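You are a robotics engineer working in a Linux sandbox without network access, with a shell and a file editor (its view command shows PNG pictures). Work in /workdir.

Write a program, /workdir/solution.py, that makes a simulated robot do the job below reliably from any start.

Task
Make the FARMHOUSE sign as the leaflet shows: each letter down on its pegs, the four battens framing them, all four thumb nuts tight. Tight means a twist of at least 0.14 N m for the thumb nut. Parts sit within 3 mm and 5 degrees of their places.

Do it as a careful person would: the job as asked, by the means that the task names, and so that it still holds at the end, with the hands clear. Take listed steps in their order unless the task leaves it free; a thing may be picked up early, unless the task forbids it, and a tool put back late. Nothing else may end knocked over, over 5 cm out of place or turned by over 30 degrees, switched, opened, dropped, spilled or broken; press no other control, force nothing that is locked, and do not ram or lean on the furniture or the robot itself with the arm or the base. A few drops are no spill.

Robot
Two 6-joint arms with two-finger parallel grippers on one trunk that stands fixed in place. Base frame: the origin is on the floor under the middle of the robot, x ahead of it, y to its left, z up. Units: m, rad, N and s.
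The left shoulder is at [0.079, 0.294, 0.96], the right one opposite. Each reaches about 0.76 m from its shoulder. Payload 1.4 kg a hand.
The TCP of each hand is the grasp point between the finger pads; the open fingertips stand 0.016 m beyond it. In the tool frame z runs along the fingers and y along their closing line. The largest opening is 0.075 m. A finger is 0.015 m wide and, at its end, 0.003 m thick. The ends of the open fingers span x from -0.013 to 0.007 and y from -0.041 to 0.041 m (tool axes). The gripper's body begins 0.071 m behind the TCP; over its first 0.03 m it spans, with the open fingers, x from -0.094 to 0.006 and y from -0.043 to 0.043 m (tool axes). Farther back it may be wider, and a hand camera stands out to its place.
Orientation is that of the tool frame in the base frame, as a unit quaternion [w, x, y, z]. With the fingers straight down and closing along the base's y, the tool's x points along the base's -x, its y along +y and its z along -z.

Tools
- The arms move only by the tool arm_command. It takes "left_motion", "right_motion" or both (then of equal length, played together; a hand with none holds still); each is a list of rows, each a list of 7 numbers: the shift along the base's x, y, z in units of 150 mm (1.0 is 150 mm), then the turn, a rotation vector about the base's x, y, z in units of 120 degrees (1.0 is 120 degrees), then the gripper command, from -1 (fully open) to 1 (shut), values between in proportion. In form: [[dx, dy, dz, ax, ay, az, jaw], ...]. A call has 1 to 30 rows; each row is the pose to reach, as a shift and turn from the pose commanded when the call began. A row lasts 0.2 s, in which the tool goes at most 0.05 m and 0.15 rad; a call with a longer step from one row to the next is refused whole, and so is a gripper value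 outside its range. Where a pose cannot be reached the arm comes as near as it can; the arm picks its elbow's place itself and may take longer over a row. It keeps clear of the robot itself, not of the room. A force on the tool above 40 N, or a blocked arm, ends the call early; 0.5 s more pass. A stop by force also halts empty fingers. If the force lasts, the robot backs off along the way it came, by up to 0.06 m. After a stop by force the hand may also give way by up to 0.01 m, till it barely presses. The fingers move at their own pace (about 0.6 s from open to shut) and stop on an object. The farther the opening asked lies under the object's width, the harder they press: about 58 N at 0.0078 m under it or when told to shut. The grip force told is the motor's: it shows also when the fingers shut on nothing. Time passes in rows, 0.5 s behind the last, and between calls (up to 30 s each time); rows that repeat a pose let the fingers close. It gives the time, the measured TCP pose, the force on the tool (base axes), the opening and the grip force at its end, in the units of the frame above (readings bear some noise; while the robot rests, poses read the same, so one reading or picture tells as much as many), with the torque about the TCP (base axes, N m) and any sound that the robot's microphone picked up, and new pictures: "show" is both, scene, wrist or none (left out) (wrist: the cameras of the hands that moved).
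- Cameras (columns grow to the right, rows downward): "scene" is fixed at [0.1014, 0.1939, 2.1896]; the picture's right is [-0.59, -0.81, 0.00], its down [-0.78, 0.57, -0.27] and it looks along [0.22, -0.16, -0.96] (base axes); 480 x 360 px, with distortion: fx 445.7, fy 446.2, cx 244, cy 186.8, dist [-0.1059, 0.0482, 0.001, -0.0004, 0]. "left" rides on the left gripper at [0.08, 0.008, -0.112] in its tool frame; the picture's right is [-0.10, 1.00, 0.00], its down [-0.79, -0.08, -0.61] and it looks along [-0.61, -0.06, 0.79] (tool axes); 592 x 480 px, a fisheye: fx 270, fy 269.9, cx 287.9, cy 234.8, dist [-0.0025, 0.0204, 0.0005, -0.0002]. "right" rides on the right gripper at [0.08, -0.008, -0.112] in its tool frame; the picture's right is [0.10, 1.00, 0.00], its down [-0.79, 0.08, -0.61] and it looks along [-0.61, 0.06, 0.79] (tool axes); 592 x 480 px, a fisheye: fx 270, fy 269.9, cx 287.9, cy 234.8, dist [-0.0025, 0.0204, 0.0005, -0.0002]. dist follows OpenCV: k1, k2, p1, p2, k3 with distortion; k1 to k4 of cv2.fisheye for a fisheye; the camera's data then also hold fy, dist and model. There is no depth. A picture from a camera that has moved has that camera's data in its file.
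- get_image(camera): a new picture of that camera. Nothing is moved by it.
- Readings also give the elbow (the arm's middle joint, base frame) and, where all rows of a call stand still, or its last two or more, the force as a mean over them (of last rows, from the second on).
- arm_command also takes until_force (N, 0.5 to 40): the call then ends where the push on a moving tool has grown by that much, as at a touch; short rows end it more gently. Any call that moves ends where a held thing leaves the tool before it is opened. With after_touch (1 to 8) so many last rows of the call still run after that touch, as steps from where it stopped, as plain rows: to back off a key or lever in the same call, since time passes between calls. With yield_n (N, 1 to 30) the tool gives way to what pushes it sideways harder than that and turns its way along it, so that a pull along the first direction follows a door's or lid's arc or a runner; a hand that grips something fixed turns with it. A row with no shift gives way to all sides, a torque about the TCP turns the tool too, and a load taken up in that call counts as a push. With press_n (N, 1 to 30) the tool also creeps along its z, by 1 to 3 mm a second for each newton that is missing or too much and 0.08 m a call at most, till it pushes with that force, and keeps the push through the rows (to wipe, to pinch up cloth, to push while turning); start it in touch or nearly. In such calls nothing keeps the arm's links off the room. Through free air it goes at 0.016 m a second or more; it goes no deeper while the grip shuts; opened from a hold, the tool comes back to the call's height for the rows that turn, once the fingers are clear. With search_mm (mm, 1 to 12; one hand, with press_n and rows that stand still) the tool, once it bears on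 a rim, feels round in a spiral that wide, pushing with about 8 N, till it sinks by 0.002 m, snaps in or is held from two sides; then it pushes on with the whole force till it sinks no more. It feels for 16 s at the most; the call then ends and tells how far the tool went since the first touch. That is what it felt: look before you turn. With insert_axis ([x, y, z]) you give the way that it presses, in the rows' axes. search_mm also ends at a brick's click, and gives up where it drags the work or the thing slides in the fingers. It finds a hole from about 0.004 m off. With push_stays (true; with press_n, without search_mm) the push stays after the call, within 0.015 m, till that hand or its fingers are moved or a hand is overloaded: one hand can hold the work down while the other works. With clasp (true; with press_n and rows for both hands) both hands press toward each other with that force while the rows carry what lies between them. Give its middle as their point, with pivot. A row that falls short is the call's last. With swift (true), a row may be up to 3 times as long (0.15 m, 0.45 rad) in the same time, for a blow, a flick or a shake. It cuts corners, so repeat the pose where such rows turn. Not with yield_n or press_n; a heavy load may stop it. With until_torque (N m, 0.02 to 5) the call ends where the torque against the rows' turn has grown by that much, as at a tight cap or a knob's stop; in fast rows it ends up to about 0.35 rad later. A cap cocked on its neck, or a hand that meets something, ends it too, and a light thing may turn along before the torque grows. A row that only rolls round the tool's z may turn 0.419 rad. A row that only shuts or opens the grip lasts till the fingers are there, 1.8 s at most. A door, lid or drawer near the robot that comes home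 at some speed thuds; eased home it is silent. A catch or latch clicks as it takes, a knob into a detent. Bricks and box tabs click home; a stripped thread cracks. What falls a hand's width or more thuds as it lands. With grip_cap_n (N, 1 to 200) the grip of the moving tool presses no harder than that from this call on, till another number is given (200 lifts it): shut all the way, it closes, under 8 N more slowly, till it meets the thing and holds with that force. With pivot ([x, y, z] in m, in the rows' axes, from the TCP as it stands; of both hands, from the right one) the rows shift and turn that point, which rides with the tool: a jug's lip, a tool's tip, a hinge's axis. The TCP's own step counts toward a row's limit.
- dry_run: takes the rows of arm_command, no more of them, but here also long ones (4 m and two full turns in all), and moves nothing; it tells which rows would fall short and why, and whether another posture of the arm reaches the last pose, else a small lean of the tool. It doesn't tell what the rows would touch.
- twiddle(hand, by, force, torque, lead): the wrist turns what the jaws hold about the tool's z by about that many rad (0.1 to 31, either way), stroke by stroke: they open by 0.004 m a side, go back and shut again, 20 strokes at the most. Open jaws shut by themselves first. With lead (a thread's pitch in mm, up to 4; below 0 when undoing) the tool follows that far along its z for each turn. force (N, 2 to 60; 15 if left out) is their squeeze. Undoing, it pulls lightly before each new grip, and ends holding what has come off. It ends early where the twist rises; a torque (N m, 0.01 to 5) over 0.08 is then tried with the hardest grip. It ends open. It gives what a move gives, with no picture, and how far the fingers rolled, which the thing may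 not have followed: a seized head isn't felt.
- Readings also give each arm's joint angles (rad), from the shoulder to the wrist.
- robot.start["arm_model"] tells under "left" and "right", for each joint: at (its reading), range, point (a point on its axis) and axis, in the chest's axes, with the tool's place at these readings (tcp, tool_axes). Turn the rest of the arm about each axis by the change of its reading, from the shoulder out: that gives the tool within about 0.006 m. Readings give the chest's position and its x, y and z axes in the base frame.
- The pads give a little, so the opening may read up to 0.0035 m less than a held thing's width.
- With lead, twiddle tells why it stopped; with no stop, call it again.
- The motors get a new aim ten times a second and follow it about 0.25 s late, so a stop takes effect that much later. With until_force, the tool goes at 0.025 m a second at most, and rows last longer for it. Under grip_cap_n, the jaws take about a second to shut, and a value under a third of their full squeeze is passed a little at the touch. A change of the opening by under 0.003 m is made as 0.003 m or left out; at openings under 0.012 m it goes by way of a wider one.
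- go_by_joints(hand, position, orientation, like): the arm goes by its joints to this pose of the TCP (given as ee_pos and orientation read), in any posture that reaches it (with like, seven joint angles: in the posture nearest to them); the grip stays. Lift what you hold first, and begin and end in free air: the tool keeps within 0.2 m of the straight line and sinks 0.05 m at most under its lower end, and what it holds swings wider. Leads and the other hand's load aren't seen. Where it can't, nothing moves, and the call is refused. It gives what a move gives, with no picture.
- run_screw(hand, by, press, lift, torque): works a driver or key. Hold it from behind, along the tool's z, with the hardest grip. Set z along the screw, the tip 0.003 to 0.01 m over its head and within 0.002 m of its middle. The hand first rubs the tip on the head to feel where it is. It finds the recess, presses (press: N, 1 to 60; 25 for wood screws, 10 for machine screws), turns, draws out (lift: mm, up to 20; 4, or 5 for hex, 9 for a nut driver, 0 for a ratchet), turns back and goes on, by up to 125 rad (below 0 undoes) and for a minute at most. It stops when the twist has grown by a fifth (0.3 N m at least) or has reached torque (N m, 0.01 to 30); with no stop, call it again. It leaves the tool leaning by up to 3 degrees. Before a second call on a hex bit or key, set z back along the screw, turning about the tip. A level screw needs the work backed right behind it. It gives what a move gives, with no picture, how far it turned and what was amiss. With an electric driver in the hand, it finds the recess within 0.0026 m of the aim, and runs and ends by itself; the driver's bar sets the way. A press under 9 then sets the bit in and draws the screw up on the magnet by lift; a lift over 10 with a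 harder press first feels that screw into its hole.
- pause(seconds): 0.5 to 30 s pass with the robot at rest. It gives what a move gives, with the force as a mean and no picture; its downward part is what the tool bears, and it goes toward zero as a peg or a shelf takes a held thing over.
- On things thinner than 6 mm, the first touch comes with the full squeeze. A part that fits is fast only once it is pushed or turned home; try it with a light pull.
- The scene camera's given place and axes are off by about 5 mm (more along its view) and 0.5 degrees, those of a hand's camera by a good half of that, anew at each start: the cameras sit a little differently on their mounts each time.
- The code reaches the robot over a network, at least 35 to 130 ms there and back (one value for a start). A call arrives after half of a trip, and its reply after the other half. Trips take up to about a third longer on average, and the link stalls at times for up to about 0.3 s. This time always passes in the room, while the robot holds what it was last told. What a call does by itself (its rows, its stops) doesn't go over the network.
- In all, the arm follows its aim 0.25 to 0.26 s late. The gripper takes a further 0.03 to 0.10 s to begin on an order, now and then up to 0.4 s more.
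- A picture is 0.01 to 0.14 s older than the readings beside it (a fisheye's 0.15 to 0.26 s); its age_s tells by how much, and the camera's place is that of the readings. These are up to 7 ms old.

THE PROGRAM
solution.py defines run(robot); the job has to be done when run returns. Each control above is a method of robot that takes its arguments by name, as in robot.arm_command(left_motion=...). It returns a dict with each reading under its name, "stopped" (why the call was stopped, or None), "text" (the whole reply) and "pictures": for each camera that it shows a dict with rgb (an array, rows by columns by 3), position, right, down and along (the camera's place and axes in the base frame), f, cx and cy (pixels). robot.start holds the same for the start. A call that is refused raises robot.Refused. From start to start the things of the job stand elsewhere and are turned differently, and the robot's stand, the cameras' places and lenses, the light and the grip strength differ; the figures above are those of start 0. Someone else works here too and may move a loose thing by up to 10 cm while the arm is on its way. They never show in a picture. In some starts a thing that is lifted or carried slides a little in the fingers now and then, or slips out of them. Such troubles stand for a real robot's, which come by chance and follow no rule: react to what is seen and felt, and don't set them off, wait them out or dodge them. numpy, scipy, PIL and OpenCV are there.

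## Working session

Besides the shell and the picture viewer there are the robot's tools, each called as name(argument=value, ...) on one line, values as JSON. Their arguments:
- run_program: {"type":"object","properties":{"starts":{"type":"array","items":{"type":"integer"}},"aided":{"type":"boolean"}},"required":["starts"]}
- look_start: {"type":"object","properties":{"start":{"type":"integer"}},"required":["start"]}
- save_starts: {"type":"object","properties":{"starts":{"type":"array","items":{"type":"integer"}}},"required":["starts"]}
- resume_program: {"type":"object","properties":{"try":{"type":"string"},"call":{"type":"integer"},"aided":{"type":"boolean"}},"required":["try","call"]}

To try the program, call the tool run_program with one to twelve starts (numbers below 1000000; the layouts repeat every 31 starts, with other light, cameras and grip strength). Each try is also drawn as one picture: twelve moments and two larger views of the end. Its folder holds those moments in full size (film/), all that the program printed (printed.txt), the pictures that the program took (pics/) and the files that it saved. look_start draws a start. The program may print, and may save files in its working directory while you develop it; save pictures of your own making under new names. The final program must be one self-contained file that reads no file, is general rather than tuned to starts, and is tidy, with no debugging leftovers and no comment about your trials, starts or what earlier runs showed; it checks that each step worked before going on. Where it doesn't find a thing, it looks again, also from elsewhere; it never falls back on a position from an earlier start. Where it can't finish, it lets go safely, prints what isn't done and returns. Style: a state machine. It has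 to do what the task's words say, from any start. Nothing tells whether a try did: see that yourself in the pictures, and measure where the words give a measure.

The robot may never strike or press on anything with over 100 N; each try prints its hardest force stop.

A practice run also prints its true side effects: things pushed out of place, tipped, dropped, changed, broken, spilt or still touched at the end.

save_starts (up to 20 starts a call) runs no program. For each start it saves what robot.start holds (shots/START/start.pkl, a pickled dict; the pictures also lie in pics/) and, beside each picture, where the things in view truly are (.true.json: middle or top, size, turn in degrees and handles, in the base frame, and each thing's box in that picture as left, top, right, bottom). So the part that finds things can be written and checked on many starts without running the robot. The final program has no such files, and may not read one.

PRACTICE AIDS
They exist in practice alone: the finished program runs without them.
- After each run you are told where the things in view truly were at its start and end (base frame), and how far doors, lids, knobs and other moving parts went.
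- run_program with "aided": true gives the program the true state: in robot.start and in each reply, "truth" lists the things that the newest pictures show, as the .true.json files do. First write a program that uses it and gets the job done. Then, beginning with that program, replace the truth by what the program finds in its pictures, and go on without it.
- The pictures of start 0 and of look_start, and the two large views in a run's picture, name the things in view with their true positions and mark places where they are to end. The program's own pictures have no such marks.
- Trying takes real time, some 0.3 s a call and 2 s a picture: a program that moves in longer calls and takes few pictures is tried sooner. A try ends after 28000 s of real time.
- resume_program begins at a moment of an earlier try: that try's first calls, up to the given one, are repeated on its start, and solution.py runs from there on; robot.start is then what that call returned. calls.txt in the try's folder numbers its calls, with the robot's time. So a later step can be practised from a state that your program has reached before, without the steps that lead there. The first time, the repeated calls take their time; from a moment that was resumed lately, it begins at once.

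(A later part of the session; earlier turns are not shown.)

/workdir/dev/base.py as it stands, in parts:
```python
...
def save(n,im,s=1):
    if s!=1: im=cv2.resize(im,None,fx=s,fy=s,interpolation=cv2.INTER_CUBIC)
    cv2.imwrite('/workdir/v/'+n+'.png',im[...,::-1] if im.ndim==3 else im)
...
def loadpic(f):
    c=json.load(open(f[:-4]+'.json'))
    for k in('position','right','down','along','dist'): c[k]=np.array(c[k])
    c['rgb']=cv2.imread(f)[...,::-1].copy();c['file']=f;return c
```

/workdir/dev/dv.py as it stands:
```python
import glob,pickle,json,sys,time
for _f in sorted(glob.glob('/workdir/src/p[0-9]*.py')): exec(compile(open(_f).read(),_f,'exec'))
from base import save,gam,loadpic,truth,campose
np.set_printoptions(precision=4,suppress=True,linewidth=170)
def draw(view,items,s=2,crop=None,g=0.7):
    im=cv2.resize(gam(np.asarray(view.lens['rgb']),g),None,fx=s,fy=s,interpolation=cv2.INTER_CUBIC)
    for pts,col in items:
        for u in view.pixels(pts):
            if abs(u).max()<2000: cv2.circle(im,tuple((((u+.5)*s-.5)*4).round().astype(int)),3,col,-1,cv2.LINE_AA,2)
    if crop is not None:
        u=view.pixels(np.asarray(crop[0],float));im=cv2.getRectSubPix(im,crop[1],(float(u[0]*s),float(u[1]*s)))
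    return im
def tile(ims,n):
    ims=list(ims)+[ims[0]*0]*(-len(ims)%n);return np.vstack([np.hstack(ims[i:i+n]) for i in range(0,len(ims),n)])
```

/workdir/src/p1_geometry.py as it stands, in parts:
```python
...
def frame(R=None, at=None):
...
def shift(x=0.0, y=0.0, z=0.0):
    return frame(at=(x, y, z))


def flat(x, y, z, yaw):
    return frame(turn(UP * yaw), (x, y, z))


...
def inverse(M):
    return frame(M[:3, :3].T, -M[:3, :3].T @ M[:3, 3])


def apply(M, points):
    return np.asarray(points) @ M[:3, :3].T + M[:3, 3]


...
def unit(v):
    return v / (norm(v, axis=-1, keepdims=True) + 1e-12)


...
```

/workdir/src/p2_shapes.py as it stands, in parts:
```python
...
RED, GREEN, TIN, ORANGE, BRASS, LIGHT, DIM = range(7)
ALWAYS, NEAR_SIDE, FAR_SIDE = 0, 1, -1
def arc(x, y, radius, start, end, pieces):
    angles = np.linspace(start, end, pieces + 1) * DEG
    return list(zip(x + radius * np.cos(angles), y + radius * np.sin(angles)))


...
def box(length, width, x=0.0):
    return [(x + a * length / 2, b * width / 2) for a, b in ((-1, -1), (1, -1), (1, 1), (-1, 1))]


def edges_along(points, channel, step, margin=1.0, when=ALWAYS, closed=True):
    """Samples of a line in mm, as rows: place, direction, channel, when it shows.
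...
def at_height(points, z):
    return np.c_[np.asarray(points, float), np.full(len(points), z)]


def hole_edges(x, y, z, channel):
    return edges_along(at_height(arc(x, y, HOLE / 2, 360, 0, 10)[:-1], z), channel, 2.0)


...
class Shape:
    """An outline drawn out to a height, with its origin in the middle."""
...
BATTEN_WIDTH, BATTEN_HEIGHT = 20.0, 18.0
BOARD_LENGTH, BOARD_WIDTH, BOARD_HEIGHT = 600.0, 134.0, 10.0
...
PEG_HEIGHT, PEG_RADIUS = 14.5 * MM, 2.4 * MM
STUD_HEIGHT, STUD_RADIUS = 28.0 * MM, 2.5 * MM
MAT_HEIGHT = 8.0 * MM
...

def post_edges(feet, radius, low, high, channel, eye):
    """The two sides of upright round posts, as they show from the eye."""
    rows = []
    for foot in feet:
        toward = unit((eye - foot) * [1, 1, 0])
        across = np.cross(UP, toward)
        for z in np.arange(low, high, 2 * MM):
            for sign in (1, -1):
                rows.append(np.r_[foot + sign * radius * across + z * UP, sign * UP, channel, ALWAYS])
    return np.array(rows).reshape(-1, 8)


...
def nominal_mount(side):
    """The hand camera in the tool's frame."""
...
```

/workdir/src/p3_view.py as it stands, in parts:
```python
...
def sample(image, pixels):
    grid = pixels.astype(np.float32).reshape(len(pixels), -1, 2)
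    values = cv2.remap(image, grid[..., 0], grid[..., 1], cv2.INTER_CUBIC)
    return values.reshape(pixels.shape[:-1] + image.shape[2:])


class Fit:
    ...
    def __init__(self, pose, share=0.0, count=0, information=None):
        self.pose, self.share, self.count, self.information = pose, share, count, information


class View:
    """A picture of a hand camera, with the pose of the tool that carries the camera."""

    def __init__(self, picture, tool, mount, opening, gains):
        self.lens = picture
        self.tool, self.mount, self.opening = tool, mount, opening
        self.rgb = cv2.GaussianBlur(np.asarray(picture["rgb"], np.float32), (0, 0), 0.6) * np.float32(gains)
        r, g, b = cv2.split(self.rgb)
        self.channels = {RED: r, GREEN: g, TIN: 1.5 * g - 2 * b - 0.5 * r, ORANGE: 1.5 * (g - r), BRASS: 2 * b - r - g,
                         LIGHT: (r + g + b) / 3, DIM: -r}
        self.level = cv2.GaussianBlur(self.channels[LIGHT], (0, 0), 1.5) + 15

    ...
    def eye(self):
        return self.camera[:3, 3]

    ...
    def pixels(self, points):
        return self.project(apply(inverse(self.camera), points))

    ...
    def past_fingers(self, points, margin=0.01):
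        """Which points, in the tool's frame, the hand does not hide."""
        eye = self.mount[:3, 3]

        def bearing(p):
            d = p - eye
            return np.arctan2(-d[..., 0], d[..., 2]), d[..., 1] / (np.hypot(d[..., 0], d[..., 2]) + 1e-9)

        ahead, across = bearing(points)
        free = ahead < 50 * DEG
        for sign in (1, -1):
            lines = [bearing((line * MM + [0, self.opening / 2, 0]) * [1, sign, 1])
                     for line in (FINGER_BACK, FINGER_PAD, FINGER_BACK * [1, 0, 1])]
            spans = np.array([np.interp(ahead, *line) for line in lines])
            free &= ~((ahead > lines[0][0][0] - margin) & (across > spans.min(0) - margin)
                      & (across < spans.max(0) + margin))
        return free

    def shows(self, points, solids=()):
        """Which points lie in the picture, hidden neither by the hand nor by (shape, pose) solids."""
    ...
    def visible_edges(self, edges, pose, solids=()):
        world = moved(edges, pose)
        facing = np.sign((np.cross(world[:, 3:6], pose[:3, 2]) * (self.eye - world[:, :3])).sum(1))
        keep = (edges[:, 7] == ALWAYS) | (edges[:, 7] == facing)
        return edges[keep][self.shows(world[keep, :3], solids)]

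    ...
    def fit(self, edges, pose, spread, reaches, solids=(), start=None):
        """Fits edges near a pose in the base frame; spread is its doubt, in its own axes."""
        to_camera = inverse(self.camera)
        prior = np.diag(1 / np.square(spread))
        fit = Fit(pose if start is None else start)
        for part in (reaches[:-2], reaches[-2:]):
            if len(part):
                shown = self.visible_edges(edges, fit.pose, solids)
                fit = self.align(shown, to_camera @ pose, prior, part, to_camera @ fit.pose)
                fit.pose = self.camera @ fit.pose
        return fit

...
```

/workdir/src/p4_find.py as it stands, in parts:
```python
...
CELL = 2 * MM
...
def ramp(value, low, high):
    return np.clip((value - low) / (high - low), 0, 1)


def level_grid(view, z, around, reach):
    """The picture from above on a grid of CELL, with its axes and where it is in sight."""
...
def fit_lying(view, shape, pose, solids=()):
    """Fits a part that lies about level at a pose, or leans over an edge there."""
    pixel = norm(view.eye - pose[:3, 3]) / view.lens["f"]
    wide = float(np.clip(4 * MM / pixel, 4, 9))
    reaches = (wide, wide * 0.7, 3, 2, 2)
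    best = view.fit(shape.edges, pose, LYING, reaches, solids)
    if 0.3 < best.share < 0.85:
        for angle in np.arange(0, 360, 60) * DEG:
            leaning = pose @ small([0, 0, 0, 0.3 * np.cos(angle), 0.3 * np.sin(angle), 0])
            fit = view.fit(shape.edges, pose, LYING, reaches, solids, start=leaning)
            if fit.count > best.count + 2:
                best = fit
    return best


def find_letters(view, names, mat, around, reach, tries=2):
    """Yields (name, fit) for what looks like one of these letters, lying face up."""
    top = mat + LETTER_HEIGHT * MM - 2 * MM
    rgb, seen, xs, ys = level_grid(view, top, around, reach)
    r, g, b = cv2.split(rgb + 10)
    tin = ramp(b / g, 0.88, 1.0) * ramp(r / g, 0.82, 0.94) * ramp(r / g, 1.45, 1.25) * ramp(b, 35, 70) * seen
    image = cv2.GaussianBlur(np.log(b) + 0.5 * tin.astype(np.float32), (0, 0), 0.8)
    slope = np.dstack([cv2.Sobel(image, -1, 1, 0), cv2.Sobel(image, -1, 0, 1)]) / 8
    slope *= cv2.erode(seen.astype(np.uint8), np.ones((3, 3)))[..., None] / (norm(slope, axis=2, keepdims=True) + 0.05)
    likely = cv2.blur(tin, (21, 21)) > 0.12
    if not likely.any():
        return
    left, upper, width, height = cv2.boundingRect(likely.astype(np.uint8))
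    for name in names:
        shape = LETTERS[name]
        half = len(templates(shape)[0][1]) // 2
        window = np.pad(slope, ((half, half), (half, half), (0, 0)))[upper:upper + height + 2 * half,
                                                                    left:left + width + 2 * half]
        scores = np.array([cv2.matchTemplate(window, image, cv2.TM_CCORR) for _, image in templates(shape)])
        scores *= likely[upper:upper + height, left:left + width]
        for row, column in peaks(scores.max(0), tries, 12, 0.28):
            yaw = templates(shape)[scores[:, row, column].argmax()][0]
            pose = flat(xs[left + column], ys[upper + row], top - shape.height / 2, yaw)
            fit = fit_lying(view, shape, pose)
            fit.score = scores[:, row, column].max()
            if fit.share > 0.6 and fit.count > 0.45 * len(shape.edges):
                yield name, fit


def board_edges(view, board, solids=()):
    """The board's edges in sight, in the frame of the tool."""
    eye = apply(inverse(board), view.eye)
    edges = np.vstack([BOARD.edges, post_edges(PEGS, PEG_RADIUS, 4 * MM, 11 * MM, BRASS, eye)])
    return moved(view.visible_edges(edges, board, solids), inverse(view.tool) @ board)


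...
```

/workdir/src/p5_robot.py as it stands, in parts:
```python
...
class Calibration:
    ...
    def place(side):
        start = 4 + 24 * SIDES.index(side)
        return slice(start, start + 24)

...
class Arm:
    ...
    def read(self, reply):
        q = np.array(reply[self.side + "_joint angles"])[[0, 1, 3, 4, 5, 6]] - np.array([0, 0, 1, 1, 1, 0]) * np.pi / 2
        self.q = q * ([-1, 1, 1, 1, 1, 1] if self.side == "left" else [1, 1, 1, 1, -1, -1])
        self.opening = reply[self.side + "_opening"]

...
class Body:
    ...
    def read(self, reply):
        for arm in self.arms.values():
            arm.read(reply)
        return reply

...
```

View /workdir/v/s2.png

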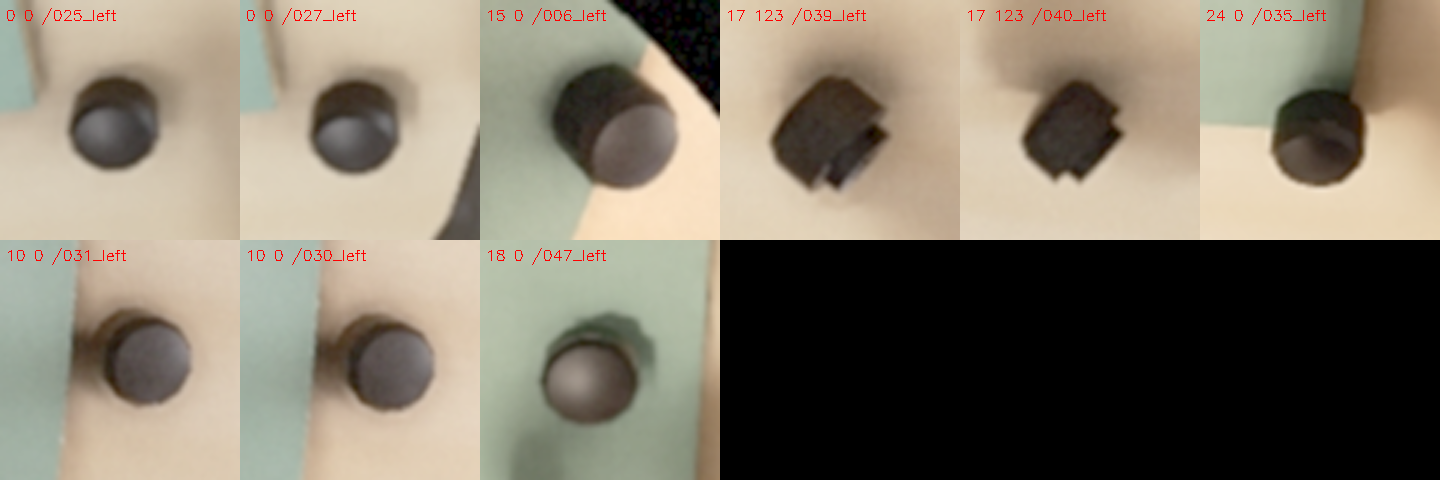

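```bash
cd /workdir/src; python - <<'E'
s=open('p2_shapes.py').read()
a=s.index('def post_edges(')
s=s[:a]+'''MAT = Shape("mat", "mat", [box(860, 340)], MAT_HEIGHT / MM, [], [])
MAT_PLACE = shift(0, 3 * MM, -BOARD_HEIGHT * MM - MAT_HEIGHT / 2)
PIN = Shape("pin", "pin", [arc(0, 0, 2.5, 0, 360, 8)[:-1]], 2 * PEG_HEIGHT / MM, [], [])
STUD = Shape("stud", "pin", [arc(0, 0, 2.5, 0, 360, 8)[:-1]], 2 * STUD_HEIGHT / MM, [], [])


def batten_shape(name, length, lap_below):
    """A batten with a half lap and a hole at each end; the lap is its lower or its upper half."""
    end, half, top = length / 2, BATTEN_WIDTH / 2, BATTEN_HEIGHT / 2
    holes = [(-end + half, 0), (end - half, 0)]
    shape = Shape(name, name, [box(length, BATTEN_WIDTH)], BATTEN_HEIGHT, holes, [(0, 0, 90, BATTEN_WIDTH)], True)
    body = box(length - 2 * BATTEN_WIDTH, BATTEN_WIDTH)
    rows = [hole_edges(x, y, 0 if lap_below else top, DIM) for x, y in holes]
    upper, lower = (body, shape.loops[0]) if lap_below else (shape.loops[0], body)
    for sign in (1, -1):
        lap = np.array([(end - 2 * half, -half), (end, -half), (end, half), (end - 2 * half, half)]) * sign
        when = FAR_SIDE if lap_below else NEAR_SIDE
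        rows.append(edges_along(at_height(lap, 0), ORANGE, 2.0, 1.5, when, closed=False))
    outer = edges_along(at_height(upper, top), ORANGE, 3.0, 1.5, FAR_SIDE)
    under = edges_along(at_height(lower, -top), ORANGE, 3.0, 1.5, NEAR_SIDE)
    rows += [outer[np.abs(outer[:, 3]) > (0.5 if lap_below else -1)],
             under[np.abs(under[:, 3]) > (-1 if lap_below else 0.5)],
             edges_along(at_height(upper, top), DIM, 3.0, 1.5, NEAR_SIDE)]
    shape.edges = np.vstack(rows)
    return shape


SHORT = batten_shape("short batten", BOARD_WIDTH, lap_below=True)
LONG = batten_shape("long batten", BOARD_LENGTH, lap_below=False)

# A thumb nut is two round bodies, given as (radius, height) pairs: the knob and the collar.
NUT_BODIES = [[(11, -4), (11, 6), (8.5, 9)], [(7, -9), (7, -4)]]
NUT = Shape("thumb nut", "nut", [arc(0, 0, 11, 0, 360, 16)[:-1]], 18.0, [(0, 0)], [])


def nut_edges(eye):
    """The outline of a nut as it shows from the eye, in the nut's frame."""
    ahead = unit(eye)
    right = unit(np.cross([0.36, 0.48, 0.8] if abs(ahead[2]) < 0.3 else [1, 0, 0], ahead))
    plane = np.array([right, np.cross(ahead, right)])

    def on_plane(points):
        return np.float32((points - eye) @ plane.T / ((eye - points) @ ahead)[:, None] * norm(eye) / MM)

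    hulls = []
    for body in NUT_BODIES:
        points = np.vstack([at_height(arc(0, 0, radius, 0, 360, 24)[:-1], z) for radius, z in body])
        hulls.append(points[cv2.convexHull(on_plane(points * MM), returnPoints=False)[:, 0]])
    rows = []
    for own, other in (hulls, hulls[::-1]):
        edges, cover = edges_along(own, LIGHT, 1.5, 0.0), on_plane(other * MM)
        rows.append(edges[[cv2.pointPolygonTest(cover, point.tolist(), True) < -0.3 for point in on_plane(edges[:, :3])]])
    return np.vstack(rows)


'''+s[a:]
open('p2_shapes.py','w').write(s)
s=open('p3_view.py').read()
s=s.replace('ORANGE: 1.5 * (g - r),','ORANGE: 1.8 * g - 1.3 * r,')
s=s.replace('''            free &= ~((ahead > lines[0][0][0] - margin) & (across > spans.min(0) - margin)
                      & (across < spans.max(0) + margin))
''','''            beyond = np.maximum(sign * points[..., 1], sign * eye[1]) > self.opening / 2 - 2 * MM
            free &= ~(beyond & (ahead > lines[0][0][0] - margin) & (across > spans.min(0) - margin)
                      & (across < spans.max(0) + margin))
''')
s=s.replace('''        """Fits edges near a pose in the base frame; spread is its doubt, in its own axes."""''','''        """Fits edges near a pose in the base frame; spread is its doubt, in its own axes.

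        The edges of a round thing are given as a function of the eye's place.
        """''').replace('''                shown = self.visible_edges(edges, fit.pose, solids)
''','''                own = edges(apply(inverse(fit.pose), self.eye)) if callable(edges) else edges
                shown = self.visible_edges(own, fit.pose, solids)
''')
s=s.replace('''        self.pose, self.share, self.count, self.information = pose, share, count, information
''','''        self.pose, self.share, self.count, self.information = pose, share, count, information

    @property
    def merit(self):
        """Edges that agree, less twice those that do not."""
        return self.count * (3 - 2 / max(self.share, 0.01))
''')
open('p3_view.py','w').write(s)
s=open('p4_find.py').read()
s=s.replace('''            fit.score = scores[:, row, column].max()
''','')
s=s.replace('''    if 0.3 < best.share < 0.85:''','''    if 0.4 < best.share < 0.88:''')
a=s.index('def board_edges(')
s=s[:a]+'''def find_battens(view, shape, mat, around, reach, yaws):
    """Yields fits for what looks like a batten of this shape, turned by one of the yaws."""
    middle = mat + shape.height / 2
    rgb, seen, xs, ys = level_grid(view, middle, around, reach)
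    r, g, _ = cv2.split(rgb + 5)
    orange = ((2 * ramp(r / g, 1.3, 1.5) - 1) * seen).astype(np.float32)
    if (orange > 0.5).sum() < 300:
        return
    length = round(2 * shape.outline[:, 0].max() / CELL)
    margin = length // 2
    orange = np.pad(orange, margin)
    centre = (len(orange) - 1) / 2

    def total(image, along, across):
        return cv2.boxFilter(image, -1, (along, across), normalize=False, borderType=cv2.BORDER_CONSTANT)

    best, best_yaw = np.zeros_like(orange), np.zeros_like(orange)
    for yaw in yaws:
        spin = cv2.getRotationMatrix2D((centre, centre), yaw / DEG, 1)
        turned = cv2.warpAffine(orange, spin, orange.shape)
        caps = total(turned, length + 24, 7) - total(turned, length + 6, 7)
        sides = total(turned, length, 29) - total(turned, length, 23)
        score = (total(turned, length - 4, 7) - 2 * caps - 0.5 * sides) / 7
        score = cv2.warpAffine(score, spin, orange.shape, flags=cv2.WARP_INVERSE_MAP)
        best_yaw[score > best] = yaw
        best = np.maximum(best, score)
    for _ in range(3):
        _, score, _, (column, row) = cv2.minMaxLoc(best)
        if score < (100 if shape is SHORT else 170):
            return
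        pose = flat(xs[0] + (column - margin) * CELL, ys[0] + (row - margin) * CELL, middle, best_yaw[row, column])
        span = 2 * margin * pose[:2, 0]
        cv2.line(best, np.int32([column, row] - span), np.int32([column, row] + span), 0, 25)
        fit = max((fit_lying(view, shape, pose @ shift(slide * MM)) for slide in (0, -6, 6)), key=lambda f: f.count)
        if fit.share > 0.6 and holes_seen(view, shape, fit.pose) >= (2 if shape is SHORT else 1):
            yield fit


def holes_seen(view, shape, pose):
    """How many of a batten's holes show as dark spots where they should."""
    seen = 0
    for x, y in shape.holes / MM:
        spots = at_height([(x, y)] + arc(x, y, 6.5, 0, 360, 8)[:-1], 0 if shape is SHORT else BATTEN_HEIGHT / 2)
        spots = apply(pose, spots * MM)
        if view.shows(spots).all():
            red = sample(view.channels[RED], view.pixels(spots)[:, None])[:, 0]
            seen += red[0] < 0.8 * np.median(red[1:])
    return seen


def find_nuts(view, mat, around, reach):
    """Yields fits for round black things of a nut's size, taken as upright."""
    rgb, seen, xs, ys = level_grid(view, mat + 6 * MM, around, reach)
    r, g, b = cv2.split(rgb + 5)
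    ground = ((b < 0.95 * g) & (r < 1.3 * g) & (g > 60) & seen).astype(np.float32)
    ground_near = cv2.blur(ground, (25, 25))
    level = cv2.blur(g * ground, (25, 25)) / (ground_near + 1e-3)
    dark = (np.maximum(r, g) < 0.55 * level) & seen & (ground_near > 0.3)
    dark = cv2.morphologyEx(dark.astype(np.uint8), cv2.MORPH_OPEN, cv2.getStructuringElement(cv2.MORPH_ELLIPSE, (7, 7)))
    _, _, stats, centres = cv2.connectedComponentsWithStats(dark)
    for (*_, area), (column, row) in zip(stats[1:], centres[1:]):
        if 50 < area < 330:
            at = np.array([xs[0] + column * CELL, ys[0] + row * CELL, mat + 6 * MM])
            fit = view.fit(nut_edges, frame(at=at), [0.01, 0.01, 0.004, 0.01, 0.01, 0.01], (5, 4, 3, 2, 2))
            if fit.share > 0.6 and fit.count > 20:
                yield fit


'''+s[a:]
open('p4_find.py','w').write(s)
E
cd ../dev; cat > t10.py <<'E'
from dv import *
SP=pickle.load(open('startposes.pkl','rb'));ims=[]
for st in range(31):
  o=[]
  for h in SIDES:
    c=loadpic(f'../shots/{st}/pics/000_{h}.png');tool,g=SP[st,h];v=View(c,tool,nominal_mount(h),0.075,g);t=time.time();it=[];ar=v.eye[:2]+[0,.1]
    S=list(find_battens(v,SHORT,-.01,ar,.35,np.arange(0,180,4)*DEG));t1=time.time()
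    Lg=list(find_battens(v,LONG,-.01,ar,.35,np.arange(-12,12.1,1.5)*DEG));t2=time.time()
    N=list(find_nuts(v,-.01,ar,.35));t3=time.time()
    for n,F,sh in(('S',S,SHORT),('L',Lg,LONG),('N',N,None)):
        for f in F:
            o.append('%s%.2f(%d,%d,%d)'%(n,f.share,*(f.pose[:3,3]*1000)));e=v.visible_edges(sh.edges if sh else nut_edges(apply(inverse(f.pose),v.eye)),f.pose);it.append((apply(f.pose,e[::2,:3]),(0,0,255) if sh else (255,0,0)))
    if st%5==0: ims.append(draw(v,it,1)[40:300])
    o.append('|')
  if st%3==0: print(st,*o,'%.1f %.1f %.1f'%(t1-t,t2-t1,t3-t2))
save('t10',tile(ims[:12],3))
E
python t10.py
```

```text
0 S0.99(-358,-60,1) L0.99(-10,108,-1) L0.98(9,157,0) N1.00(-354,172,-4) | L0.99(-9,107,-1) L0.98(14,159,-3) N0.69(299,155,-1) | 0.3 0.3 0.1
3 N1.00(-355,31,-4) | S0.97(329,5,1) N0.63(-8,-212,-4) N1.00(412,68,-4) N1.00(338,124,-4) | 0.3 0.2 0.1
6 N0.97(-426,-132,-4) | N0.90(343,-110,-4) N0.62(104,144,-5) | 0.2 0.4 0.1
9 S0.99(-361,-144,1) N1.00(-353,-48,-4) | N1.00(423,33,-4) | 0.3 0.2 0.1
12 N1.00(-336,-24,-4) | N0.66(-168,-162,-4) N1.00(427,98,-4) | 0.2 0.2 0.1
15 N1.00(-422,44,-4) | L1.00(-11,107,0) | 0.3 0.3 0.1
18 S0.98(-365,-24,0) N1.00(-406,105,-4) | L0.99(-10,106,1) N0.89(442,-56,-4) | 0.3 0.3 0.1
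21 S0.98(-346,-1,1) N1.00(-424,166,-3) | L0.99(-9,107,0) | 0.3 0.3 0.1
24 | N1.00(476,-25,-5) | 0.2 0.2 0.1
27 N0.66(69,-221,-4) | N0.68(-31,-213,-4) N0.77(340,136,-4) | 0.3 0.2 0.1
30 S0.99(-346,-1,1) L1.00(-17,103,2) N1.00(-417,96,-4) N0.90(-73,193,-4) | S0.96(439,71,0) | 0.3 0.3 0.1
```

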